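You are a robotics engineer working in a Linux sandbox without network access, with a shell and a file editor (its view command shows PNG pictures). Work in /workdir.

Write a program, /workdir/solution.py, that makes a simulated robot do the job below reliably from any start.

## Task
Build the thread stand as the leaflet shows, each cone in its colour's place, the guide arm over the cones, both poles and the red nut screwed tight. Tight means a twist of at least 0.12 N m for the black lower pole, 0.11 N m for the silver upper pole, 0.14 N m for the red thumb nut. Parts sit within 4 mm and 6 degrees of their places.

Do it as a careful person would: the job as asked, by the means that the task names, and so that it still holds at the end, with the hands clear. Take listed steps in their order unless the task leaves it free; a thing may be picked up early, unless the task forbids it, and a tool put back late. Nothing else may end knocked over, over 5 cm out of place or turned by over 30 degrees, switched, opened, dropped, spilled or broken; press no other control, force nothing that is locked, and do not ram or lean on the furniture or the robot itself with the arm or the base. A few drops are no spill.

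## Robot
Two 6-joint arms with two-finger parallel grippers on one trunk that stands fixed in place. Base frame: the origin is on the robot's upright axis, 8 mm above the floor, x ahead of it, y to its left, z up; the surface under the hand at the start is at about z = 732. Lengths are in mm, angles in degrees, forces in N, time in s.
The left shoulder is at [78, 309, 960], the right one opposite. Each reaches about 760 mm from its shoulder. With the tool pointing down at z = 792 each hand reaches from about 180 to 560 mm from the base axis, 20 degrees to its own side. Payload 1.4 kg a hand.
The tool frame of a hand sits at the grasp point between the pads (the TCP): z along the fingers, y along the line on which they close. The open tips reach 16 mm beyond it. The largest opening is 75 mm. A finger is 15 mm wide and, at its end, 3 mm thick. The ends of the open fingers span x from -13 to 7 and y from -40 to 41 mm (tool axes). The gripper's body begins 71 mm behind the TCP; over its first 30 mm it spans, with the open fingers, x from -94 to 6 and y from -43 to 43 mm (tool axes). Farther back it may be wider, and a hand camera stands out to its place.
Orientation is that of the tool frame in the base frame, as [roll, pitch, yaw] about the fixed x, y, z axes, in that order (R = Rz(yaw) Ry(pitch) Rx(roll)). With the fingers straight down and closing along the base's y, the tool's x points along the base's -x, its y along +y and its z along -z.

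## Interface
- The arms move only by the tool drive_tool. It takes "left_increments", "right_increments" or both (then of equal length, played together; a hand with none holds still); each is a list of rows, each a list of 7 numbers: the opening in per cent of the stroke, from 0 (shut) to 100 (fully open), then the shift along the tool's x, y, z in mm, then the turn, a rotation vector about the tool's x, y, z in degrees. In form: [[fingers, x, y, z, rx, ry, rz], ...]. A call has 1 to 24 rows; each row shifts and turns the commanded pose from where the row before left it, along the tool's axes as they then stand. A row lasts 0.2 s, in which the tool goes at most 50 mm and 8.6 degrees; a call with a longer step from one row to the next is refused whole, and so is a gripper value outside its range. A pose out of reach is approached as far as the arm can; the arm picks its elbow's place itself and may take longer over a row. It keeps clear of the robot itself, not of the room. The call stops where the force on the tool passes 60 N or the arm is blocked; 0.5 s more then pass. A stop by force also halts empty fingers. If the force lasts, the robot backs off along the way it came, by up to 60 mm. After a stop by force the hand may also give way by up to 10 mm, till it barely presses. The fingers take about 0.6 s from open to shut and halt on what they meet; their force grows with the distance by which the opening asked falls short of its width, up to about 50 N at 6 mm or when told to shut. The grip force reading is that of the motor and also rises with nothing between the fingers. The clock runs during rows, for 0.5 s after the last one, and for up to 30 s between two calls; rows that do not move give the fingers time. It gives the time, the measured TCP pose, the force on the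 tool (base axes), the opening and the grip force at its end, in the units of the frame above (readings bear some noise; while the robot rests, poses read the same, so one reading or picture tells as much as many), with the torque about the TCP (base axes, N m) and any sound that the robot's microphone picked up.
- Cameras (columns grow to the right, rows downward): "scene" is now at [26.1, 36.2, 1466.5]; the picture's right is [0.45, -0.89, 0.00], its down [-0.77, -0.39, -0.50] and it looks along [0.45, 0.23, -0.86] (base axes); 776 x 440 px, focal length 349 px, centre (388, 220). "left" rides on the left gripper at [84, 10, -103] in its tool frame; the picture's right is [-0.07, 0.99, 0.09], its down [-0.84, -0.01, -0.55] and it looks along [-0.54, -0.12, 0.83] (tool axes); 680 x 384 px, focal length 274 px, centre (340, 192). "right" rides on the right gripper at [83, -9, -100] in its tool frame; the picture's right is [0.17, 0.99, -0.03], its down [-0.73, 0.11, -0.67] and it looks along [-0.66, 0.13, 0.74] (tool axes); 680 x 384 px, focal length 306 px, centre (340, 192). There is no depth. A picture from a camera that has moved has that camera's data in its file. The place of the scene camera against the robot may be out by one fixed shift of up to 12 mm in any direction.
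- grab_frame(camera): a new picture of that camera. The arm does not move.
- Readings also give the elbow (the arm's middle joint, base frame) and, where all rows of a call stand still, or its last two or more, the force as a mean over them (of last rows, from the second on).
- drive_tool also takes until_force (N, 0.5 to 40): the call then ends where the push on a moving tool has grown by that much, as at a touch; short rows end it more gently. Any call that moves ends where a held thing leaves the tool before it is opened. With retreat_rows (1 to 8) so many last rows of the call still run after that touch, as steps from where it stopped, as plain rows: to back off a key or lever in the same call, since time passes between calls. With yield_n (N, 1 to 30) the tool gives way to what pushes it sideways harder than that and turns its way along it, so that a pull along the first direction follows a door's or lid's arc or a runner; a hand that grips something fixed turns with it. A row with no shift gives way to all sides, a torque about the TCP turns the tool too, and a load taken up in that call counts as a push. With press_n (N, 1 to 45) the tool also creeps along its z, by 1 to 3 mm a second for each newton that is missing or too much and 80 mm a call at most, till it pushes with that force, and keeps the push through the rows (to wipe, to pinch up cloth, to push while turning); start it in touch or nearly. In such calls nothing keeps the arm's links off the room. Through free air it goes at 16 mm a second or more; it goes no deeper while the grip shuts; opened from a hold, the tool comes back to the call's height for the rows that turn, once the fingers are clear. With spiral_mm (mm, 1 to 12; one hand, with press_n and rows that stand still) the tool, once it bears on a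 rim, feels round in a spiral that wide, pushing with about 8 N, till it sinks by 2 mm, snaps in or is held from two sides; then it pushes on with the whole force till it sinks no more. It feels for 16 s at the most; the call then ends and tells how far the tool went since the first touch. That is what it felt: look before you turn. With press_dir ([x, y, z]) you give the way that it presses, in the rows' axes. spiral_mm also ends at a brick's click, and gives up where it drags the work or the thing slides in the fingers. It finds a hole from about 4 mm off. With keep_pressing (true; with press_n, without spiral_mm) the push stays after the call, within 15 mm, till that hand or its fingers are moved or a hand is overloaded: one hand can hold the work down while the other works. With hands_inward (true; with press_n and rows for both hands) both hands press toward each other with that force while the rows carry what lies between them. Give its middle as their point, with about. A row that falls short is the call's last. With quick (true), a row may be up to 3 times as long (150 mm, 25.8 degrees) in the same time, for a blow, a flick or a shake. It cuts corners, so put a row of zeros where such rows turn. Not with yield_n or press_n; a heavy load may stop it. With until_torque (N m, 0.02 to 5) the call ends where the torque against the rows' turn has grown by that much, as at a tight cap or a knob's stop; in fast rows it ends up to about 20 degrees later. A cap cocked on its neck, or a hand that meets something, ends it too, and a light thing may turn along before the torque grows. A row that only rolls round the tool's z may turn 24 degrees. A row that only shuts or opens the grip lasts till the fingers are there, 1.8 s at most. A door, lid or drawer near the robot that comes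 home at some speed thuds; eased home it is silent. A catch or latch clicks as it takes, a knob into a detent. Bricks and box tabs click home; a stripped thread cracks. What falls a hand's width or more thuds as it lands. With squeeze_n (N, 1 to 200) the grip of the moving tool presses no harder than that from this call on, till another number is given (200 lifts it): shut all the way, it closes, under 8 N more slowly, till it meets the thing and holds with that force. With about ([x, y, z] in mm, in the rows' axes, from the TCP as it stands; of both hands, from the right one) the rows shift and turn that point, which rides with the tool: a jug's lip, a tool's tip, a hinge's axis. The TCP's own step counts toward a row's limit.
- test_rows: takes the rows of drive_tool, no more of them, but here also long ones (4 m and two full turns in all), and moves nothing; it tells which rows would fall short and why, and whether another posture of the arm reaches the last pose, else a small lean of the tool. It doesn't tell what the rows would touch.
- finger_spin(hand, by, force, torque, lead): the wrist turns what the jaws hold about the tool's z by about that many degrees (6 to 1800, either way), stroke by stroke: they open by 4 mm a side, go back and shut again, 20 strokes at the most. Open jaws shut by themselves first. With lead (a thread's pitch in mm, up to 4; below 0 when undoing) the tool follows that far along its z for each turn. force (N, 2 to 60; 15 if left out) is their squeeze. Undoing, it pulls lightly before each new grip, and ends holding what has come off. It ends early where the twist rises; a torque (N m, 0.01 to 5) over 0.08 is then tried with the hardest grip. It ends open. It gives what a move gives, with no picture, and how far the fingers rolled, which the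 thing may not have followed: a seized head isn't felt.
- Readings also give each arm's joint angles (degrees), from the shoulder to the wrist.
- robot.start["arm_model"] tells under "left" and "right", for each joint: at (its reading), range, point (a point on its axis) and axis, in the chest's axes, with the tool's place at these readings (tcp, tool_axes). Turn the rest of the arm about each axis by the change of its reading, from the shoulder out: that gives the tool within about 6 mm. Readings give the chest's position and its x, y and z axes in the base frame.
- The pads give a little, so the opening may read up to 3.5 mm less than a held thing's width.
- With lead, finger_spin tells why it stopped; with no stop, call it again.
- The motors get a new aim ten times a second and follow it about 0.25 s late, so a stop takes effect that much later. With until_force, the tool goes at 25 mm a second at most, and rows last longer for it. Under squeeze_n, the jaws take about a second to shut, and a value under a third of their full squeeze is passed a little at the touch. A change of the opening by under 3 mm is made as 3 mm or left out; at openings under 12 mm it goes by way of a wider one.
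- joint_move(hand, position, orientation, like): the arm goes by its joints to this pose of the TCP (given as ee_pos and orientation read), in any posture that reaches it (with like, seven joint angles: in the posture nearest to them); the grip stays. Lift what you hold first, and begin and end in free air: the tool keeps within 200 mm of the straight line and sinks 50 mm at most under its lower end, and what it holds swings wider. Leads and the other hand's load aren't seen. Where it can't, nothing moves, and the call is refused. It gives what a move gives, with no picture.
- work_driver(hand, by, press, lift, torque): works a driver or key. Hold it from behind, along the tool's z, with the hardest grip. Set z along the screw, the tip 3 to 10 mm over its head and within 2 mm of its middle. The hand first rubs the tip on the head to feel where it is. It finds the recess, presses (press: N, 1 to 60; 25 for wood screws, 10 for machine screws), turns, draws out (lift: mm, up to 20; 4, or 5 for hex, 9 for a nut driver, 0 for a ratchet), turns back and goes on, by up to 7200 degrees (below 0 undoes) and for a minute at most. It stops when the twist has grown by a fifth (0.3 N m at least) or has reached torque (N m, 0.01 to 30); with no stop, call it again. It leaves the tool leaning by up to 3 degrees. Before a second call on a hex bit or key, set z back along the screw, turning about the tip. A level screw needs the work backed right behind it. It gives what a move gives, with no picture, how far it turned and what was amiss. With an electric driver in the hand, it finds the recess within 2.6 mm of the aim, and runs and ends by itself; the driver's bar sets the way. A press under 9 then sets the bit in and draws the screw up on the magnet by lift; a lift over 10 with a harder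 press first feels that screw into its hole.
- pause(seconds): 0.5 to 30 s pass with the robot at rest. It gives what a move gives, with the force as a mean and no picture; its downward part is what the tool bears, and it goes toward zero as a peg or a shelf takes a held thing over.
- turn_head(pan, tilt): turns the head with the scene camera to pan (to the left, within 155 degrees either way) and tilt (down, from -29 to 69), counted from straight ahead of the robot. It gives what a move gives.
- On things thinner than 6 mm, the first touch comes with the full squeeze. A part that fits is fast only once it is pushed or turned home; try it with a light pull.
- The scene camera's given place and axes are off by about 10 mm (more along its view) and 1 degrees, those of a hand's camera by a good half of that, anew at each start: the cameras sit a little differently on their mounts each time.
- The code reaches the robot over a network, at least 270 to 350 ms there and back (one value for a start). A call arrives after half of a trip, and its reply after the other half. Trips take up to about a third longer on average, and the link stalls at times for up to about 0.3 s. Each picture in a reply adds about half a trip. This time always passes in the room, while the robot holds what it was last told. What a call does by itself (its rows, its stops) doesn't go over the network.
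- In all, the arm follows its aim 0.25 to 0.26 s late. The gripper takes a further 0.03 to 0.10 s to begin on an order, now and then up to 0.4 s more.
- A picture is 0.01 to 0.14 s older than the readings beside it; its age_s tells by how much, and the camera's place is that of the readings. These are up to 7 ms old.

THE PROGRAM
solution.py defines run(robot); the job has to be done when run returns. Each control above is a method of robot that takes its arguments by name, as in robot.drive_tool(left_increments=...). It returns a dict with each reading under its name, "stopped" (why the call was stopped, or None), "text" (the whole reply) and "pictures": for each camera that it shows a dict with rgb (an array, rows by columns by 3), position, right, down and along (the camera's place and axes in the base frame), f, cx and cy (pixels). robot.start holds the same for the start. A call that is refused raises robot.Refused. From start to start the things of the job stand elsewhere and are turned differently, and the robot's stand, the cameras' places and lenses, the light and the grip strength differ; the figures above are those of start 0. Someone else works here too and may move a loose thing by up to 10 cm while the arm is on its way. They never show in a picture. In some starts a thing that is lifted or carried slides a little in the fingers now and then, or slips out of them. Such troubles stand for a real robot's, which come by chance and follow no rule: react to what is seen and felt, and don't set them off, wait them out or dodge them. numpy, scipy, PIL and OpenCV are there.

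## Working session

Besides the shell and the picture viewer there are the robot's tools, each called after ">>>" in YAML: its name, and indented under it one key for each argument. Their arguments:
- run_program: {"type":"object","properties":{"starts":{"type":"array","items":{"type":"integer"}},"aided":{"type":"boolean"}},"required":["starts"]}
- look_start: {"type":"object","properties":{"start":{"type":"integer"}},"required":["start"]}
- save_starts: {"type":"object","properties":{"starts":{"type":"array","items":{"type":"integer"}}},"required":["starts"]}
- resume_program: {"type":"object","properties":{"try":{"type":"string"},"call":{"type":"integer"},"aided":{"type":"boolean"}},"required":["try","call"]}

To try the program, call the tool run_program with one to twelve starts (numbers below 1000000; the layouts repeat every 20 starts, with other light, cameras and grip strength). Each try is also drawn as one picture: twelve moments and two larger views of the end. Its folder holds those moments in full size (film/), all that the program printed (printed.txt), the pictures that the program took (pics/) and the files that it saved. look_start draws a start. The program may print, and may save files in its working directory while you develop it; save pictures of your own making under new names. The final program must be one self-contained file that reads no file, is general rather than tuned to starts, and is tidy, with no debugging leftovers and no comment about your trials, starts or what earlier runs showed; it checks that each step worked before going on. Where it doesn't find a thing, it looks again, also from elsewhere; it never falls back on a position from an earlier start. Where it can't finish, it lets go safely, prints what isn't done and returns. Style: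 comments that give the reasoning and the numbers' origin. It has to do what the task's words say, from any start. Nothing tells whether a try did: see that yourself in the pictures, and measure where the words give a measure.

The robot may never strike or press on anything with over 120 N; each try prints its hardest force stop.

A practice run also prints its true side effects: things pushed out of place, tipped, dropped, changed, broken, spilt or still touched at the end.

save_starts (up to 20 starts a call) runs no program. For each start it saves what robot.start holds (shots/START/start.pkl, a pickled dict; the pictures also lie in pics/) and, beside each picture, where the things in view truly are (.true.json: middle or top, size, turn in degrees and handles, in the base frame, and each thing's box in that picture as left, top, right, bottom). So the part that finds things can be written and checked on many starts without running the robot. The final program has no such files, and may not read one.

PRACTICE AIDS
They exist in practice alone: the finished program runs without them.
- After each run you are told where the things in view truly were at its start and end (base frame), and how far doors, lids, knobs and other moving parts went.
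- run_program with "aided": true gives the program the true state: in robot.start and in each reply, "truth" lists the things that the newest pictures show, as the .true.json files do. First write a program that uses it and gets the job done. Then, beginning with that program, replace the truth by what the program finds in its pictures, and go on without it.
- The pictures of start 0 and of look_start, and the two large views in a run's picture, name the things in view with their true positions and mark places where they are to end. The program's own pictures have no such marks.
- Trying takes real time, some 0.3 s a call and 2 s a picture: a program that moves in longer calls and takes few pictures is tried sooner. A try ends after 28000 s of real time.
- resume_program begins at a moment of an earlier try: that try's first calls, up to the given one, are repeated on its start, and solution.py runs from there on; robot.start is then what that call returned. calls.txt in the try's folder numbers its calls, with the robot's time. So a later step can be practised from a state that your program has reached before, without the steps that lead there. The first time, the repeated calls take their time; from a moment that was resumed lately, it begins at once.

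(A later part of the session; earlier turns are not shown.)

```bash
cd /workdir && cat src/d_world.py src/g_look.py
```

```text
# ----------------------------------------------------------------------------
# Pictures.
# ----------------------------------------------------------------------------
class View:
    """One picture, with the camera frame that took it."""

    def __init__(self, picture, camera):
        self.camera, self.f = camera, float(picture["f"])
        self.centre = np.array([picture["cx"], picture["cy"]]) - 0.5       # pixel centres lie on whole numbers
        self.rgb = np.asarray(picture["rgb"], np.float32)
        self.smooth = cv2.GaussianBlur(self.rgb, (0, 0), 0.6)
        self.size = np.array(self.rgb.shape[1::-1])
        # An edge must stand out from the camera's grain, which most neighbours differ by.
        self.grain = max(1.0, float(np.median(norm(self.smooth[::3, 2::3] - self.smooth[::3, :-2:3], axis=2))))
        self.maps, self.tones, self.changed, self.found = None, None, None, []

    def project(self, P, C=None):
        C = self.camera.pose() if C is None else C
        local = (P - C[:3, 3]) @ C[:3, :3]
        return local[..., :2] / np.maximum(local[..., 2:], 1.0) * self.f + self.centre

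    def inside(self, uv, border=4):
        return ((uv > border) & (uv < self.size - 1 - border)).all(-1)

    def on_plane(self, uv, z):
        """Where the rays through these pixels meet a level plane."""
        C = self.camera.pose()
        flat = (np.asarray(uv, float) - self.centre) / self.f
        ray = np.concatenate([flat, np.ones_like(flat[..., :1])], -1) @ C[:3, :3].T
        return C[:3, 3] + ray * (z - C[2, 3]) / np.minimum(ray[..., 2:], -1e-3)

    def edge_maps(self):
        """For eight directions, how clearly an edge crosses each pixel that way (0 to 1)."""
        if self.maps is None:
            soft = cv2.GaussianBlur(self.rgb, (0, 0), 1.0)
            gx, gy = cv2.Sobel(soft, -1, 1, 0, scale=1 / 8), cv2.Sobel(soft, -1, 0, 1, scale=1 / 8)
            xx, xy, yy = (np.einsum("ijk,ijk->ij", a, b) for a, b in ((gx, gx), (gx, gy), (gy, gy)))
            power = xx + yy + 1e-6
            strength = np.sqrt(power) / (np.sqrt(power) + 2 * self.grain) * power / (power + 0.3 * self.grain ** 2)
            c, s = (xx - yy) / power, 2 * xy / power
            self.maps = np.array([cv2.GaussianBlur(strength * np.maximum(c * np.cos(a) + s * np.sin(a), 0) ** 2,
                                                   (0, 0), 0.8) for a in np.arange(8, dtype=np.float32) * np.pi / 4])
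        return self.maps

    def nearest_edges(self, uv, normals, reach):
        """For each point, how far along its normal the likeliest edge is, and a weight for it."""
        along = np.arange(-2.5 * reach - 2, 2.5 * reach + 2.01, 0.5)
        line = uv[:, None] + along[:, None] * normals[:, None]
        beside = normals[:, None, ::-1] * [1, -1]
        profile = np.mean([cv2.remap(self.smooth, (line + k * beside).astype(np.float32), None, cv2.INTER_LINEAR,
                                     borderMode=cv2.BORDER_REPLICATE) for k in (-1, 0, 1)], axis=0)
        slope = norm(profile[:, 4:] - profile[:, :-4], axis=2) / self.grain
        left, mid, right, along = slope[:, :-2], slope[:, 1:-1], slope[:, 2:], along[3:-3]
        merit = (mid > left) * (mid >= right) * (mid > 1.8) * np.minimum(mid, 12) * np.exp(-0.5 * (along / reach) ** 2)
        best = np.arange(len(uv)), merit.argmax(1)
        left, mid, right, found = left[best], mid[best], right[best], merit[best] > 0
        offset = along[best[1]] + 0.25 * (left - right) / np.minimum(left - 2 * mid + right, -1e-6)
        return np.where(found, offset, 0), np.where(found, np.minimum(mid / 7, 1), 0)


class Outline:
    """The visible edge points of a body in one picture, in the body's frame."""

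    def __init__(self, body, view, points, tangents, sure):
        self.body, self.view, self.points, self.tangents, self.sure = body, view, points, tangents, sure

    def predict(self, C, camera_twists):
        """Pixels, normals, and how the pixels move with the state (n x 2 x state)."""
        body, view = self.body, self.view
        T = body.pose()
        P = apply(T, self.points * body.scale())
        uv = view.project(P, C)
        normals = unit(view.project(P + 0.1 * self.tangents @ T[:3, :3].T, C) - uv)[:, ::-1] * [1, -1]
        depth = np.maximum((P - C[:3, 3]) @ C[:3, 2], 1.0)
        per_mm = (view.f * C[:3, :2].T - (uv - view.centre)[:, :, None] * C[:3, 2]) / depth[:, None, None]
        J = np.concatenate([per_mm, np.cross(P[:, None], per_mm)], 2).reshape(-1, 6) @ (body.twists() - camera_twists)
        J = J.reshape(len(P), 2, -1)
        if body.size is not None:
            J[:, :, body.size[0]] = np.einsum("nij,nj->ni", per_mm, P - body.root().pose()[:3, 3])
        return uv, normals, J


def hand_bodies(T, gap):
    """(shape, pose, scale) of the fingers, the palm and the camera with the tool at T."""
    fingers = [(shape, T @ pose(p=Y * side * gap / 2), 1.0) for side, shape in FINGERS.items()]
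    return fingers + [(PALM, T, 1.0), (HOUSING, T, 1.0)]


class World:
    """The belief, the bodies that it is about, and the fitting of pictures to them."""
    FOUND = 0.55        # a fit in the right place finds 0.7 to 1 of its edges, one in clutter about 0.3

    def __init__(self, start):
        self.belief = belief = Belief()
        self.table, self.head = Table(belief), Head(belief)
        self.size = belief.add([1.0], [0.025])
        self.leaflet_size = belief.add([1.0], [0.0])
        self.arms = {hand: Arm(belief, hand, start) for hand in HANDS}
        # The spreads of the cameras' places are the task's figures.
        self.cameras = {"scene": Frame(self.head, np.eye(4), [7, 7, 11, 0.8, 0.8, 0.8])}
        for hand, arm in self.arms.items():
            mount = inv(read_pose(start, hand)) @ camera_pose(start["pictures"][hand])
            self.cameras[hand] = Frame(arm, mount, [4, 4, 4, 0.4, 0.4, 0.4])
        self.things = []
        self.missed = {}            # for a kind, the body of the one that was last missed
        self.phantoms = []          # (kind, place) of dismissed finds
        self.tried = []             # (kind, Hold) of each grasp since a part was last seated
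        self.unseen_height = 120.0  # hands stay this far over the table until the survey is done
        self.backdrop = None        # an earlier picture from the head
        self.table_patches = []     # outlines of where the head has seen the table's grey

    def table_z(self):
        return self.table.pose()[2, 3]

    def add(self, kind, parent, local, spread):
        self.things.append(Thing(kind, self.leaflet_size if kind == "leaflet" else self.size, parent, local, spread))
        return self.things[-1]

    def forget(self, thing):
        for rider in [t for t in self.things if t.parent is thing]:
            self.forget(rider)
        self.things.remove(thing)
        self.belief.reset(thing.index, 0, np.zeros(6))
        self.belief.free += list(thing.index)

    def miss(self, thing):
        """Forget a thing that has left its place."""
        self.missed[thing.kind] = thing.shape, thing.pose(), thing.scale()
        self.forget(thing)

    def dismiss(self, thing):
        """Forget a find that a closer look didn't bear out, and don't be fooled by it again."""
        self.phantoms.append((thing.kind, thing.point(thing.shape.middle)))
        if thing in self.things:
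            self.forget(thing)

    def all(self, kind):
        return [t for t in self.things if t.kind == kind]

    def one(self, kind):
        return next(iter(self.all(kind)), None)

    def held(self, hand):
        return next((t for t in self.things if t.parent is self.arms[hand]), None)

    def arm_bodies(self, hand, q=None, gap=None):
        arm = self.arms[hand]
        frames = arm.frames(q)
        return (hand_bodies(frames[6], arm.gap if gap is None else gap)
                + [(WRIST, frames[3], 1.0), (FOREARM, frames[2], 1.0), (UPPER_ARM, frames[1], 1.0)])

    def robot_bodies(self, hands=HANDS):
        return [body for hand in hands for body in self.arm_bodies(hand)] + [(TRUNK, np.eye(4), 1.0)]

    def view(self, name, picture):
        read = camera_pose(picture)
        if name == "scene":
            self.head.read = read
        else:
            self.arms[name].moved_to(read @ inv(self.cameras[name].local))
        return View(picture, self.cameras[name])

    def blockers(self, hands=HANDS):
        """All that can hide an edge: (shape, inverse pose, scale, thing or None)."""
        return ([(t.shape, inv(t.pose()), t.scale(), t) for t in self.things]
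                + [(shape, inv(T), 1.0, None) for shape, T, _ in self.robot_bodies(hands)])

    def visible(self, P, eye, blockers, owner=None):
        """Which points the eye sees. Other bodies are grown, since their edges confuse too."""
        seen = np.ones(len(P), bool)
        middle = P.mean(0)
        width, way = norm(P - middle, axis=1).max(), unit(middle - eye)
        for shape, into, scale, thing in blockers:
            local_eye = apply(into, eye) / scale
            to_middle = shape.middle - local_eye
            if shape is HOUSING and norm(to_middle) < 75:
                continue        # the eye's own
            if norm(to_middle) ** 2 - (to_middle @ into[:3, :3] @ way) ** 2 < (shape.radius + 2 * width + 5) ** 2:
                grow = -0.15 if thing is not None and (thing is owner or thing.kind in CARRIERS) else 1.0
                seen &= ~shape.hides(apply(into, P) / scale, local_eye, grow)
        return seen

    def outline(self, view, body, blockers):
        """The body's visible edges, or None if too little of it shows."""
        C, T, scale = view.camera.pose(), body.pose(), body.scale()
        eye = apply(inv(T), C[:3, 3]) / scale
        points, tangents, sure = body.shape.edges(eye, norm(eye - body.shape.middle) / view.f)
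        P = apply(T, points * scale)
        # Closer than 65 mm, the model's own errors would be more than a pixel.
        seen = view.inside(view.project(P, C)) & ((P - C[:3, 3]) @ C[:3, 2] > 65)
        if seen.any():
            seen[seen] = self.visible(P[seen], C[:3, 3], blockers, body)
            body.shown = seen.sum() / max(1, (~body.shape.hides(points, eye, -0.15)).sum())
        return Outline(body, view, points[seen], tangents[seen], sure[seen]) if (seen & sure).sum() >= 8 else None

    def predict(self, view, outlines):
        C, V = view.camera.pose(), view.camera.twists()
        return [outline.predict(C, V) for outline in outlines]

    def search(self, view, outlines, ignore=None):
        """Move the state to where the outlines lie best on edges, within its doubt."""
        belief = self.belief
        uv, normals, J = (np.concatenate(column) for column in zip(*self.predict(view, outlines)))
        some = np.linspace(0, len(uv) - 1, min(len(uv), 160)).astype(int)
        uv, normals, J = uv[some], normals[some], J[some].reshape(2 * len(some), -1)
        # The few ways in which the doubt can shift the picture, and by how many pixels each.
        JP = J @ belief.P
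        power, modes = np.linalg.eigh(JP @ J.T)
        keep = np.flatnonzero(power > 0.6 ** 2 * len(uv))[::-1][:6]
        if not len(keep):
            return
        power, modes = power[keep], modes[:, keep]
        pixels = np.sqrt(power / len(uv))
        maps = view.edge_maps() if ignore is None else view.edge_maps() * ~ignore
        way = np.round(np.arctan2(normals[:, 1], normals[:, 0]) / np.pi * 8).astype(int) % 8

        def merit(tries):
            at = np.clip(np.round(uv + ((tries * np.sqrt(power)) @ modes.T).reshape(len(tries), -1, 2)),
                         0, view.size - 1).astype(int)
            return maps[way, at[..., 1], at[..., 0]].mean(1) - 0.004 * (tries ** 2).sum(1)

        step = 1.5
        while np.prod(2 * np.floor(3.2 * pixels / step) + 1) > 12000:
            step *= 1.1
        tries = np.array(list(itertools.product(*[np.arange(-n, n + 1) * step / p
                                                  for p, n in zip(pixels, np.floor(3.2 * pixels / step))])))
        best = tries[np.argsort(-merit(tries))[:12]]
        random = np.random.default_rng(0)
        for width in step * 0.6 ** np.arange(1, 6):
            near = best[:, None] + random.normal(size=(len(best), 50, len(keep))) * np.minimum(width / pixels, 1)
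            near[:, 0] = best
            merits = merit(near.reshape(-1, len(keep))).reshape(len(best), -1)
            best = near[np.arange(len(best)), merits.argmax(1)]
        belief.x += JP.T @ modes @ (best[merits.max(1).argmax()] / np.sqrt(power))

    def refine(self, view, outlines, prior):
        """Iterated Kalman update from the state prior. Returns the covariance that goes with
        the new state, and which points of each outline lie on edges."""
        belief = self.belief
        for reach in (2.5, 1.8, 1.3, 1.0, 0.8):
            rows, misfits, hits = [], [], []
            for outline, (uv, normals, J) in zip(outlines, self.predict(view, outlines)):
                offset, weight = view.nearest_edges(uv, normals, reach)
                hits.append((np.abs(offset) < 1.1) & (weight > 0))
                weight = np.sqrt(weight * min(1, 80 / len(uv))) / (1 + (1.5 * offset / reach) ** 2) / (0.5 * reach)
                # Edge errors aren't independent: the model is good to 0.2 mm, and steel mirrors what is
                # behind it, so a whole outline may be shifted, swollen or tapered. Take that part out.
                distance = norm(apply(outline.body.pose(), outline.points.mean(0)) - view.camera.pose()[:3, 3])
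                outward = (uv - uv.mean(0)) / (norm(uv.std(0)) + 1e-6)
                swell = np.sign((outward * normals).sum(1, keepdims=True)) * (2.5 if outline.body.kind in STEEL else 1)
                common = np.c_[normals, swell, swell * outward]
                u, s, _ = np.linalg.svd(common * weight[:, None] * np.hypot(0.15, 0.15 * view.f / distance), False)
                block = np.c_[np.einsum("ni,nij->nj", normals, J), offset] * weight[:, None]
                block -= u @ ((1 - 1 / np.sqrt(1 + s * s))[:, None] * (u.T @ block))
                rows.append(block[:, :-1])
                misfits.append(block[:, -1])
            H, misfit = np.vstack(rows), np.concatenate(misfits)
            used = np.flatnonzero(H.any(0) & (belief.P.diagonal() > 0))
            H, P = H[:, used], belief.P[used]
            information = H.T @ H
            gain = np.linalg.solve(np.eye(len(used)) + P[:, used] @ information, P).T
            belief.x = prior + gain @ H.T @ (misfit + H @ (belief.x - prior)[used])
        P = belief.P - gain @ information @ P
        return (P + P.T) / 2, hits

    def fit(self, view, bodies, blockers, accept=None, ignore=None):
        """Fit bodies to a picture together, and keep what is learnt from those that match."""
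        belief, prior = self.belief, self.belief.x.copy()
        outlines = [o for o in (self.outline(view, body, blockers) for body in bodies) if o]
        if not outlines:
            return []
        self.search(view, outlines, ignore)
        while outlines:
            P, hits = self.refine(view, outlines, prior)
            for outline, hit in zip(outlines, hits):
                outline.body.match, outline.body.support = hit[outline.sure].mean(), hit.mean()
            good = [o for o in outlines if o.body.match >= self.FOUND and (accept is None or accept(o.body))]
            if len(good) == len(outlines):
                belief.P = P
                return [o.body for o in good]
            if sum(min(len(o.points), 60) for o in good) < 0.35 * sum(min(len(o.points), 60) for o in outlines):
                break
            outlines = good
        belief.x = prior
        return []

    def fit_fingers(self, view, hand):
        return len(self.fit(view, [Finger(self.arms[hand], side) for side in FINGERS], [])) == 2

    def fit_camera(self, view, things):
        """Fit well known things together. If most of them don't match, try again with more play in the arm."""
        belief, arm, fits = self.belief, view.camera.parent, []
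        prior = belief.x, belief.P
        for play in (0, 5):
            belief.x, belief.P = prior[0].copy(), prior[1].copy()
            if play:
                arm.strain(play)
            found = self.fit(view, things, self.blockers())
            shown = [t for t in things if t.match is not None and t.parent is not arm]
            share = np.average([t in found for t in shown], weights=[t.shown for t in shown]) if shown else 1
            fits.append((share - 0.04 * play, found, belief.x, belief.P, [(t.match, t.support) for t in things]))
            if share > 0.65 or arm is self.head:
                break
        _, found, belief.x, belief.P, matches = max(fits, key=lambda fit: fit[0])
        for thing, match in zip(things, matches):
            thing.match, thing.support = match
        return found

    def track(self, view):
        """Fit a picture to the known things: the well known ones together, which fixes the
        camera, then each doubtful one by itself. Returns those that were found."""
        for thing in self.things:
            thing.shown, thing.match = 0.0, None
            if thing.parent is self.table:
                thing.loosen(lying(0.04, 0.01 * (thing.kind in CARRIERS), 0))
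        steady = [t for t in self.things if t.steady or t.root() is not t and not t.built
                  or t.parent is self.table and self.unseen_height and t.kind != "leaflet"]
        found = self.fit_camera(view, steady)
        for thing in sorted(self.things, key=lambda t: -t.shape.radius):
            if thing not in steady and thing.kind != "leaflet":
                found += self.fit(view, [thing], self.blockers(), lambda t: has_colour(self, view, t))
        for thing in self.things:
            thing.absorb()
            thing.steady |= thing in found and view.camera.parent is not self.head
        return found


# ----------------------------------------------------------------------------
# Looking around.
# ----------------------------------------------------------------------------
def watch(rig, hand, point, cost, reserved=()):
    """Bring a hand's camera to where it sees a point. cost(yaw, pitch, distance) ranks the
    viewpoints. Returns whether one could be reached."""
    world, arm = rig.world, rig.arms[hand]
    room, blockers = Room(world, hand, reserved=reserved), world.blockers([OTHER[hand]])
    options = itertools.product(heading(point - arm.root) + np.arange(-90, 91, 15), range(-30, 61, 15),
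                                (170, 210, 260, 320, 390, 470))
    routes = 0
    for option in sorted(options, key=lambda option: cost(*option)):
        T = rig.viewpoint(hand, point, *option)
        q, eye = arm.solve(T), (T @ world.cameras[hand].relative())[:3, 3]
        if joint_room(q) > 4 and q[2] > 42 and world.visible(point[None], eye, blockers)[0] and room.around(q) > 28:
            try:
                rig.go(hand, T)
                return True
            except NoWay:
                routes += 1
                if routes == 3:
                    break
    return False


def near(yaw, pitch, distance):
    """A cost for watch: how far a viewpoint is from this one."""
    return lambda y, p, d: abs(wrap(y - yaw)) + abs(p - pitch) + abs(d - distance) / 4


def face(rig, hand, thing, side, distance=230):
    """Bring a camera close to a thing, so many degrees aside of the arm's direction."""
    P = thing.point(thing.shape.cloud)
    top = level(P.mean(0)) + Z * (P[:, 2].max() + 3)
    top += 8 * unit(level(ROOTS[hand] - top))       # in front of a spindle that it may sit on
    return watch(rig, hand, top, near(heading(top - ROOTS[hand]) + side, 15, distance))


def look_at(rig, hand, thing, side, distance=230):
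    """Whether a thing shows in a close picture."""
    return face(rig, hand, thing, side, distance) and thing in rig.look(hand).found


def confirm(rig, hand, thing):
    """Look at a thing from other sides until it shows."""
    return any(thing in rig.world.things and look_at(rig, hand, thing, side) for side in (35, -35, 0))


def overlook(rig, pan=15):
    """A picture from the head, with all that it shows taken in. The arms and their shadows get out of the way first."""
    with suppress(Trouble):
        for hand in HANDS:
            rig.park(hand)
    if norm(np.subtract(rig.reply["head pan, tilt"], (pan, 57))) > 2:
        rig.call("turn_head", pan=pan, tilt=57)
    view = rig.picture("scene")
    if rig.world.unseen_height:
        find_table(rig.world, view)
    view.found = keep_up(rig.world, view)
    find_missing(rig.world, view)
    if pan == 15:
        note_changes(rig.world, view)
    return view


def examine(rig, thing):
    """From afar, a fallen part can't be told from a standing one, nor always from clutter.
    Take close pictures from three sides, and keep the pose that suits them best, if any does."""
    world, shots = rig.world, []
    hand = nearest_hand(thing.pose()[:3, 3])
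    rig.park(OTHER[hand])
    for side in (35, -35, 0):
        if face(rig, hand, thing, side, 210):
            view = rig.picture(hand)
            world.track(view)
            view.camera = Still(view.camera)
            shots.append((view, [blocker for blocker in world.blockers() if blocker[3] is not thing]))
    support, T, leaning = likeliest_pose(world, shots, thing.kind, shots and possible_poses(world, shots, thing))
    debug("examined", thing.kind, "%.2f" % support, thing.point(thing.shape.middle), support and (apply(T, thing.shape.middle), round(tilt_of(T))), leaning)
    # Steel mirrors the table, which dims its edges, and most where it lies flat.
    if not support or support < (0.38 if is_fallen_rod(thing.kind, T) else 0.48 if thing.kind in STEEL else 0.6):
        world.dismiss(thing)
    else:
        thing.put(world.table, inv(world.table.pose()) @ T, 0.25 * freedom(thing.kind, T, 5, leaning))
        thing.steady = thing.examined = True


def loose_parts(world):
    return [t for t in world.things if t.parent is world.table and t.kind not in ("foot", "rack", "leaflet")]


def search_views(rig, kind):
    """Pictures of the whole table: from the head, then from the hands, first where the thing was missed."""
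    world = rig.world
    for pan in (15, 15, 40, -15, 15):
        yield overlook(rig, pan)
    places = [world.missed[kind][1][:2, 3]] if kind in world.missed else []
    for place in places + [(x, y) for y in (550, 300, 50, -50, -250) for x in (350, 580)]:
        point = np.array([*place, world.table_z() + 110])
        hand = nearest_hand(point)
        rig.park(OTHER[hand])
        if watch(rig, hand, point, near(heading(point - ROOTS[hand]), -15, 260)):
            yield rig.look(hand)


def look_for(rig, kind):
    """Search until all things of a kind are known for sure, standing or fallen, or all the table has been seen."""
    world, views, count = rig.world, search_views(rig, kind), KIT[kind]

    def doubtful():
        return [t for t in loose_parts(world) if t.kind == kind and not t.examined
                and (not t.steady or kind == "eyelet" or kind in world.missed)]

    while True:
        for thing in doubtful():
            examine(rig, thing)
        if len(world.all(kind)) >= count:
            return
        view = next(views, None)
        if view is None:
            world.phantoms.clear()      # one of them may have been real
            return
        if view.found and len(world.all(kind)) < count:
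            find_fallen(world, view, kind)


def calibrate(rig, hand):
    """Show the arm's camera the known things from varied postures; that tells the arm's errors."""
    world, root = rig.world, ROOTS[hand]
    foot = world.one("foot").pose()[:3, 3]
    own = [t.pose()[:3, 3] for t in world.things if t.kind in (CONES if hand == "left" else ("rack", "guide arm"))]
    own = np.mean(own or [foot], axis=0)
    matched = 0
    for share, yaw, pitch, distance in ((0.5, 0, -15, 280), (0.5, 30, 0, 280), (1, 0, 0, 210), (1, -30, -15, 210),
                                        (0, -45, 0, 210), (0, 0, 15, 210), (0, 45, 0, 210)):
        point = foot + share * (own - foot)
        if watch(rig, hand, point + Z * 110, near(heading(point - root) + yaw, pitch, distance)):
            view = rig.picture(hand)
            if rig.opening[hand] > 30 and world.fit_fingers(view, hand):
                rig.fingers(hand, 25)
                view = rig.picture(hand)
                world.fit_fingers(view, hand)
            matched += len(keep_up(world, view)) > 1
            if matched > 2:
                find_missing(world, view)
    rig.fingers(hand, STROKE)
    rig.park(hand)
    if matched < 4:
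        raise Trouble("the %s camera's pictures don't agree with the head's" % hand)


def survey(rig):
    """Find the kit, learn the arms' errors and read the leaflet. Returns the cones from left to right."""
    world = rig.world
    if not world.table_patches:
        view = world.view("scene", rig.robot.start["pictures"]["scene"])
        find_table(world, view)
        if find_one(world, view, "foot"):
            find_leaflet(world, view)       # it stands tall enough to be in an arm's way
    for hand in HANDS:
        rig.opening[hand] = STROKE
        rig.park(hand)
    for pan in (10, 35, -12):
        overlook(rig, pan)
    if not world.one("foot") or not world.one("leaflet"):
        raise Trouble("the foot or the leaflet doesn't show")
    for hand in HANDS:
        calibrate(rig, hand)
    world.unseen_height = 0.0
    orders = [read_colour_order(world, overlook(rig))]
    for hand, side in itertools.product(HANDS, (0, 30, -30)):
        if orders[-1] and orders.count(orders[-1]) > 1:
            break
        point = world.one("leaflet").point(on_leaflet([(0, 100)])[0] - 5 * Y)
        if watch(rig, hand, point, near(heading(point - ROOTS[hand]) + side, 30, 320)):
            view = rig.look(hand)
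            if world.fit(view, [world.one("leaflet")], world.blockers()):
                orders.append(read_colour_order(world, view))
    else:
        raise Trouble("the cones' colours can't be read from the leaflet")
    for kind in KIT:
        look_for(rig, kind)
    return orders[-1]
```

```bash
cd /workdir && sed -n 1,330p src/e_find.py
```

```text
# ----------------------------------------------------------------------------
# Finding things by colour. Colours are taken against the grey table in the same
# picture, as logarithms, which cancels the light and the camera's colour cast:
# (lightness, red against green, blue against green), lowest and highest.
# ----------------------------------------------------------------------------
COLOURS = {
    "foot": ((-1.5, -0.3, 0.035), (-0.25, -0.02, 0.35)),
    "rack": ((-1.4, 0.13, -0.9), (0.1, 0.55, -0.2)),
    "guide arm": ((-9, -9, -0.9), (0.1, -0.22, -0.16)),
    "teal cone": ((-9, -9, -0.16), (0, -0.35, 0.4)),
    "orange cone": ((-9, 0.4, -9), (0.1, 1.1, -0.33)),
    "cream cone": ((-1.0, -0.05, -0.4), (0.4, 0.16, -0.07)),
    "dish": ((-9, -0.12, -0.2), (-0.8, 0.25, 0.09)),
    "lower pole": ((-9, -0.15, -0.5), (-0.95, 0.55, 0.15)),
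    "nut": ((-9, 0.65, -0.55), (0, 9, 0.4)),
    "eyelet": ((-1.5, 0.17, 0.02), (0.4, 0.8, 0.45)),
}
CARRIERS = {"rack": RACK_TOP, "foot": FOOT_TOP, "guide arm": GUIDE_TOP}      # flat things that others may lie on
KIT = {"foot": 1, "rack": 1, "guide arm": 1, "teal cone": 1, "orange cone": 1, "cream cone": 1, "lower pole": 1,
       "dish": 3, "centre": 3, "nut": 1, "eyelet": 3, "upper pole": 1, "spindle": 3}


def paint(view, bodies, grow=0):
    """The pixels that these (shape, pose, scale) cover."""
    mask, C = np.zeros(view.rgb.shape[:2], np.uint8), view.camera.pose()
    for shape, T, scale in bodies:
        for cloud in shape.clouds:
            P = apply(T, cloud * scale)
            P = P[(P - C[:3, 3]) @ C[:3, 2] > 15]
            if len(P) > 2:
                corners = cv2.convexHull(np.round(view.project(P, C) * 8).astype(np.int32))
                cv2.fillConvexPoly(mask, corners, 1, shift=3)
    return cv2.dilate(mask, np.ones((2 * grow + 1,) * 2, np.uint8)) > 0


def bodies_of(things):
    return [(t.shape, t.pose(), t.scale()) for t in things]


def depth_in(outline, P):
    return cv2.pointPolygonTest(outline, (float(P[0]), float(P[1])), True)


def within_reach(world, P):
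    """Whether a point may be over the table, and is within an arm's length (760) of a shoulder."""
    return (np.hypot(P[0] - 60, abs(P[1]) - 300) < 780
            and depth_in(cv2.convexHull(np.vstack(world.table_patches)), P) > -10)


def sample(image, uv):
    return cv2.remap(image, np.asarray(uv, np.float32), None, cv2.INTER_LINEAR, borderMode=cv2.BORDER_REPLICATE)


def pixels_of(view, uv):
    return tuple(np.clip(np.round(uv), 0, view.size - 1).astype(int).T[::-1])


def tones(world, view):
    """The picture as (lightness, red, blue) against the bare table."""
    if view.tones is None:
        logs = np.log(view.smooth + 4)
        raw = np.dstack([logs.mean(2), logs[..., 0] - logs[..., 1], logs[..., 2] - logs[..., 1]])
        grid = np.dstack(np.meshgrid(np.arange(0, view.size[0], 4), np.arange(0, view.size[1], 4)))
        P, some = view.on_plane(grid, world.table_z()), raw[::4, ::4]
        grey = (np.abs(some[..., 1:]).max(2) < 0.25) & (some[..., 0] > np.percentile(some[..., 0], 95) - 0.6)
        bare = grey & (np.abs(P[..., 0] - 480) < 220) & (np.abs(P[..., 1] - 150) < 480)
        bare &= ~paint(view, bodies_of(world.things))[::4, ::4]
        view.tones = raw - np.median(some[bare if bare.sum() > 100 else grey if grey.any() else ...], axis=0)
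    return view.tones


def find_table(world, view):
    """Note the largest patch of the table's grey in this picture. Behind, it may run on into the wall."""
    mask = cv2.inRange(tones(world, view), (-0.4, -0.07, -0.07), (0.3, 0.07, 0.07))
    mask[paint(view, bodies_of(world.things), 2)] = 255
    mask = cv2.morphologyEx(mask, cv2.MORPH_OPEN, np.ones((7, 7), np.uint8))
    mask[paint(view, world.robot_bodies(), 12)] = 0
    patches, _ = cv2.findContours(mask, cv2.RETR_EXTERNAL, cv2.CHAIN_APPROX_SIMPLE)
    corners = cv2.approxPolyDP(max(patches, key=cv2.contourArea), 1, True)
    world.table_patches.append(view.on_plane(corners, world.table_z())[..., :2].astype(np.float32))


def note_changes(world, view):
    """Mark what has turned up since the head's last picture in which no part was missing.
    Shadows don't count: they are darker than before and have no sharp edges."""
    logs, square = np.log(view.smooth + 20), np.ones((3, 3), np.uint8)
    if world.backdrop is not None:
        before, bare, racked = world.backdrop
        steep = norm(cv2.morphologyEx(logs - before, cv2.MORPH_GRADIENT, square), axis=2)
        sharp = cv2.dilate((steep > 0.12 + 2 * np.median(steep)).astype(np.uint8), square)
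        view.changed = bare & ((cv2.erode(sharp, square, iterations=2) > 0) | ((logs - before).min(2) > 0.1))
        for thing, home, pixels in racked:      # where nothing has changed, a spindle has dropped back into its hole
            if thing not in world.things and len(world.all("spindle")) < 3 and sharp[pixels].mean() < 0.4:
                world.add("spindle", world.one("rack"), home, lying(0.2, tilt=0.4))
    if all(len(world.all(kind)) == count for kind, count in KIT.items()):
        bare = ~paint(view, bodies_of([t for t in world.things if t.kind not in CARRIERS]), 2)
        racked = [(t, t.home, paint(view, bodies_of([t]))) for t in world.things if t.parent is world.one("rack")]
        world.backdrop = logs, bare, racked


def centre_contrast(world, view, tops):
    """How clearly a centre's top shows at each of these points: a light disc (r = 15)
    with a dark hole (r = 4), lighter than most of what is around it."""
    tone = tones(world, view)
    hole, top, around = (sample(tone, view.project(tops[:, None] + ring(r, 0, 12))) for r in (0.8, 9.5, 19.5))
    top_light = np.percentile(top[..., 0], 20, axis=1)
    neutral = np.abs(np.median(top[..., 1:], axis=1)).max(1) < 0.12
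    return neutral * np.min([top_light + 0.25, top_light - hole[..., 0].mean(1),
                             np.percentile(top[..., 0] - around[..., 0], 25, axis=1)], axis=0)


def colour_mask(world, view, kind):
    tone = tones(world, view)
    if kind in COLOURS:
        return cv2.inRange(tone, *COLOURS[kind]) > 0
    # White and steel have the table's hue, so they are told by their lightness against what is around.
    light = np.clip(tone[..., 0] * 100 + 180, 0, 255).astype(np.uint8)
    around = cv2.medianBlur(np.maximum(light, 150)[::3, ::3], 31)
    against = light - cv2.resize(around, tuple(view.size.tolist())).astype(float)
    if kind == "centre":
        return (against > 9) & (np.abs(tone[..., 1:]).max(2) < 0.09)
    return (np.abs(against) > 12) & (np.abs(tone[..., 1:]).max(2) < 0.4)


def is_fallen_rod(kind, T):
    """A steel rod that lies flat mirrors the table. Its edges are faint then, but it gleams."""
    return kind in STEEL and on_its_side(T)


def has_colour(world, view, thing):
    """Whether the picture has the thing's colour where the thing is believed to show."""
    if thing.kind == "centre" and thing.parent is world.table and tilt_of(thing.pose()) < 5:
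        return centre_contrast(world, view, thing.point(ring(2, thing.shape.high[2], 6))).max() > 0.02
    P = thing.point(thing.shape.cloud[::len(thing.shape.cloud) // 300 + 1])
    uv = view.project(P)
    seen = view.inside(uv) & world.visible(P, view.camera.pose()[:3, 3], world.blockers(), thing)
    pixels = pixels_of(view, uv[seen])
    if not seen.any():
        return True
    if thing.kind in COLOURS:
        return colour_mask(world, view, thing.kind)[pixels].mean() > 0.3
    if is_fallen_rod(thing.kind, thing.pose()):
        gleam = cv2.dilate(colour_mask(world, view, thing.kind).astype(np.uint8), np.ones((9, 9), np.uint8))
        return gleam[pixels].mean() > 0.3
    return thing.match > 0.25 and colour_mask(world, view, "lower pole")[pixels].mean() < 0.35


def resting_pose(kind, R, scale):
    """The pose of a part that is turned by R and rests with its middle over the origin."""
    shape = SHAPES[kind]
    return pose(R, -scale * (level(R @ shape.middle) + Z * (shape.cloud @ R[2]).min()))


# How far a fallen part's axis is from upright, by its profile; an eyelet also rests on stem and rim.
FALLEN_TILTS = {"eyelet": (54, 90), "spindle": (90,), "lower pole": (90,), "upper pole": (90,), "centre": (100,),
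                "nut": (90,), **{cone: (94,) for cone in CONES}}


def resting_turns(kind, fallen):
    """The ways a part can be turned as it rests on a level face."""
    if kind in CARRIERS:
        turns = [turn(Z * yaw) for yaw in range(0, 360, 6)]
    else:
        turns = [np.eye(3)]
        if fallen:
            turns += [turn(X * 180)] * (kind in ("eyelet", "nut", "centre"))
            turns += [turn(Z * yaw) @ turn(X * tilt)
                      for tilt in FALLEN_TILTS.get(kind, ()) for yaw in range(0, 360, 15)]
    return turns


def resting_place(world, view, kind, uv, height):
    """The point under a thing whose middle, height above its support, shows at uv."""
    for carrier in world.things if kind not in CARRIERS else ():
        if carrier.kind in CARRIERS and carrier.parent is world.table:
            top = CARRIERS[carrier.kind] * carrier.scale()
            P = view.on_plane(uv, world.table_z() + top + height) - Z * height
            if carrier.shape.distance(apply(inv(carrier.pose()), [P - Z]) / carrier.scale())[0] < 1:
                return P
    return view.on_plane(uv, world.table_z() + height) - Z * height


def best_overlap(world, view, kind, mask, unknown, blob, turns):
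    """The resting poses, moved to where their silhouettes cover a blob best: (overlap, pose)."""
    shape, scale, results = SHAPES[kind], world.belief.x[world.size][0], []
    left, top, width, height = blob
    middle = np.array([left + (width - 1) / 2, top + (height - 1) / 2])
    for rest in (resting_pose(kind, R, scale) for R in turns):
        lift = apply(rest, shape.middle * scale)[2]
        drawn = paint(view, [(shape, shifted(rest, resting_place(world, view, kind, middle, lift)), scale)])
        x, y, w, h = cv2.boundingRect(drawn.astype(np.uint8))
        if not w:
            continue
        # The silhouette with a border of three pixels, slid over the blob.
        inner = np.pad(drawn[y:y + h, x:x + w], 3).astype(np.float32)
        border = cv2.dilate(inner, np.ones((7, 7), np.uint8)) - inner
        slide = np.abs([width - w, height - h]) // 2 + np.array([w, h]) // 4 + 2
        size, at = tuple((2 * slide + [w + 6, h + 6]).tolist()), (x + (w - 1) / 2, y + (h - 1) / 2)
        coloured, hidden = cv2.getRectSubPix(mask, size, at), cv2.getRectSubPix(unknown, size, at)
        covered, spilt, covered_up = (cv2.matchTemplate(a, b, cv2.TM_CCORR)
                                      for a, b in ((coloured, inner), (coloured, border), (hidden, inner)))
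        overlap = covered / (inner.sum() - 0.8 * covered_up + spilt)
        _, best, _, where = cv2.minMaxLoc(overlap)
        uv = middle + (where - slide) * (best > 0)
        results.append((best, shifted(rest, resting_place(world, view, kind, uv, lift))))
    return sorted(results, key=lambda result: -result[0])


def overlaps_others(world, thing):
    P = thing.point(thing.shape.cloud[::3])
    return any(t is not thing and t.kind not in CARRIERS
               and t.shape.distance(apply(inv(t.pose()), P) / t.scale()).min() < -5 for t in world.things)


def guess_by_patches(world, view, kind, mask, unknown, fallen):
    """Poses whose silhouettes cover patches of a mask, the best first."""
    shape, eye, mask = SHAPES[kind], view.camera.pose()[:3, 3], mask & ~unknown
    joined = cv2.morphologyEx(mask.astype(np.uint8), cv2.MORPH_CLOSE, np.ones((3, 3), np.uint8))
    _, _, stats, middles = cv2.connectedComponentsWithStats(joined)
    mask, unknown, guesses = mask.astype(np.float32), unknown.astype(np.float32), []
    for (*blob, area), middle in zip(stats[1:], middles[1:]):
        if area < 4:
            continue
        P = view.on_plane(middle, world.table_z() + shape.middle[2])
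        across = 2 * shape.radius * view.f / norm(P - eye)
        if within_reach(world, P) and area > 0.02 * across ** 2 and 0.25 * across < max(blob[2:]) < 4 * across:
            guesses += best_overlap(world, view, kind, mask, unknown, blob, resting_turns(kind, fallen))[:1]
    last = world.missed.get(kind)       # a thing that is missed is most likely near where it was
    guesses.sort(key=lambda guess: (apart(guess[1], last[1])[0] / 800 if last else 0) - guess[0])
    return [T for overlap, T in guesses if overlap > (0.4 if kind in COLOURS else 0.2)]


def guess_centres(world, view, unknown):
    """Poses of upright centres, from dark dots that a light disc surrounds."""
    light = cv2.GaussianBlur(tones(world, view)[..., 0], (0, 0), 0.8)
    dots = (light == cv2.erode(light, np.ones((5, 5)))) & (light < cv2.blur(light, (15, 15)) + 0.02) & ~unknown
    height, guesses = SHAPES["centre"].high[2], []
    dots = np.argwhere(dots)[:30000, ::-1]
    for floor in world.table_z() + np.array([0, FOOT_TOP]) if len(dots) else ():
        contrast = centre_contrast(world, view, view.on_plane(dots, floor + height))
        for i in np.flatnonzero(contrast > 0.05):
            place = resting_place(world, view, "centre", dots[i], height)
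            if abs(place[2] - floor) < 6 and within_reach(world, place):
                guesses.append((contrast[i], pose(p=place)))
    return [T for _, T in sorted(guesses, key=lambda guess: -guess[0])]


def is_phantom(world, thing):
    middle = thing.point(thing.shape.middle)
    return any(kind == thing.kind and norm(middle - place) < 15 for kind, place in world.phantoms)


def plausible(world, view, thing):
    return has_colour(world, view, thing) and not overlaps_others(world, thing) and not is_phantom(world, thing)


def try_pose(world, view, kind, T, spread, ignore=None):
    """Add a thing to the world if the picture shows it about at T."""
    thing = world.add(kind, world.table, inv(world.table.pose()) @ T, spread)
    if world.fit(view, [thing], world.blockers(), lambda t: plausible(world, view, t), ignore):
        return thing
    world.forget(thing)
    return None


def trial(world, view, kind, T, spread, ignore=None):
    """How well try_pose would match, and at which pose. Nothing is changed."""
    before = world.belief.x.copy(), world.belief.P.copy()
    thing = try_pose(world, view, kind, T, spread, ignore)
    result = (thing.support, thing.pose()) if thing else (0.0, T)
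    if thing:
        world.forget(thing)
    world.belief.x, world.belief.P = before
    return result


def freedom(kind, T, shift, leaning=False):
    """The doubt in a guessed pose. A part that leans on an edge may be at any height and tilt."""
    spin = 4.0 * (kind in CARRIERS) + 10.0 * (5 < tilt_of(T) < 175)
    return lying(shift, spin, 6, 10) if leaning else lying(shift, spin)


def coverage(world, view, thing):
    """How well a thing's silhouette and its colour in the picture cover each other."""
    inner, mask = paint(view, bodies_of([thing])), colour_mask(world, view, thing.kind)
    return (inner & mask).sum() / (1 + (inner | mask & paint(view, bodies_of([thing]), 6)).sum())


def rod_merits(view, grey, P, radii):
    """How well a steel rod shows with its axis at each of many rows of points. It mirrors the room
    as stripes, so it is full of edges that run its way, whereas the rim of a board has only one."""
    C, maps = view.camera.pose(), view.edge_maps()
    uv, across = view.project(P, C), np.cross(unit(P[:, -1] - P[:, 0]), unit(P.mean(1) - C[:3, 3]))
    side = view.project(P + unit(across)[:, None] * radii[:, None], C) - uv
    way = np.round(np.arctan2(*(uv[:, -1] - uv[:, 0]).T) / np.pi * -8).astype(int) % 8
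    inside = np.array([maps[(way, *pixels_of(view, uv + k * side))] for k in np.linspace(-1, 1, 6)])
    outside = np.mean([maps[(way, *pixels_of(view, uv + k * (side + 4 * unit(side))))] for k in (-1, 1)], axis=0)
    merits = (inside.mean(0) + inside[[0, -1]].min(0) - outside) * grey[pixels_of(view, uv)]
    return merits.mean(0) * np.minimum(1, 1.6 * norm(across, axis=1))       # end on, it proves nothing


def bed_heights(world, thing, places, radius):
    """How high a ball comes to lie at each of some places, if it sinks straight down from 6 cm over the table."""
    P, middle = places + Z * (world.table_z() + 60), thing.point(thing.shape.middle)
    near = [t for t in world.things
            if t is not thing and norm(level(t.point(t.shape.middle) - middle)) < t.shape.radius + 130]
    for _ in range(10):
        free = np.min([P[:, 2] - world.table_z()]
                      + [t.shape.distance(apply(inv(t.pose()), P) / t.scale()) for t in near], axis=0)
        P[:, 2] -= np.maximum(free - radius, 0)
    return P[:, 2]


def likeliest_rod(world, shots, thing):
    """Breed random places and headings for a fallen rod near where it was sighted. Its height and slope follow,
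    since it bears on something on either side of its middle. Returns the merit (0.6 to 1.2 for a real rod)
    and the pose of the best."""
    shape, scale, sighting, random = thing.shape, thing.scale(), thing.sighting, np.random.default_rng(0)
    marks, centre = np.linspace(2, shape.high[2] - 2, 16), level(thing.point(shape.middle))
    radii = scale * np.array([next(s.r0 for s in shape.solids if z < s.z1) for z in marks])
    along = scale * (marks - shape.middle[2])
    grid = centre + np.array(list(itertools.product(range(-130, 131, 2), range(-130, 131, 2), [0])))
    bed = bed_heights(world, thing, grid, radii[0]).reshape(131, 131)
    others = bodies_of([t for t in world.things if t is not thing and t.kind not in CARRIERS])
    greys = [~colour_mask(world, view, "rack") & ~paint(view, others, 2) for view, _ in shots]

    def laid(middles, ways):
        P = middles[:, None] + ways[:, None] * along[:, None]
```

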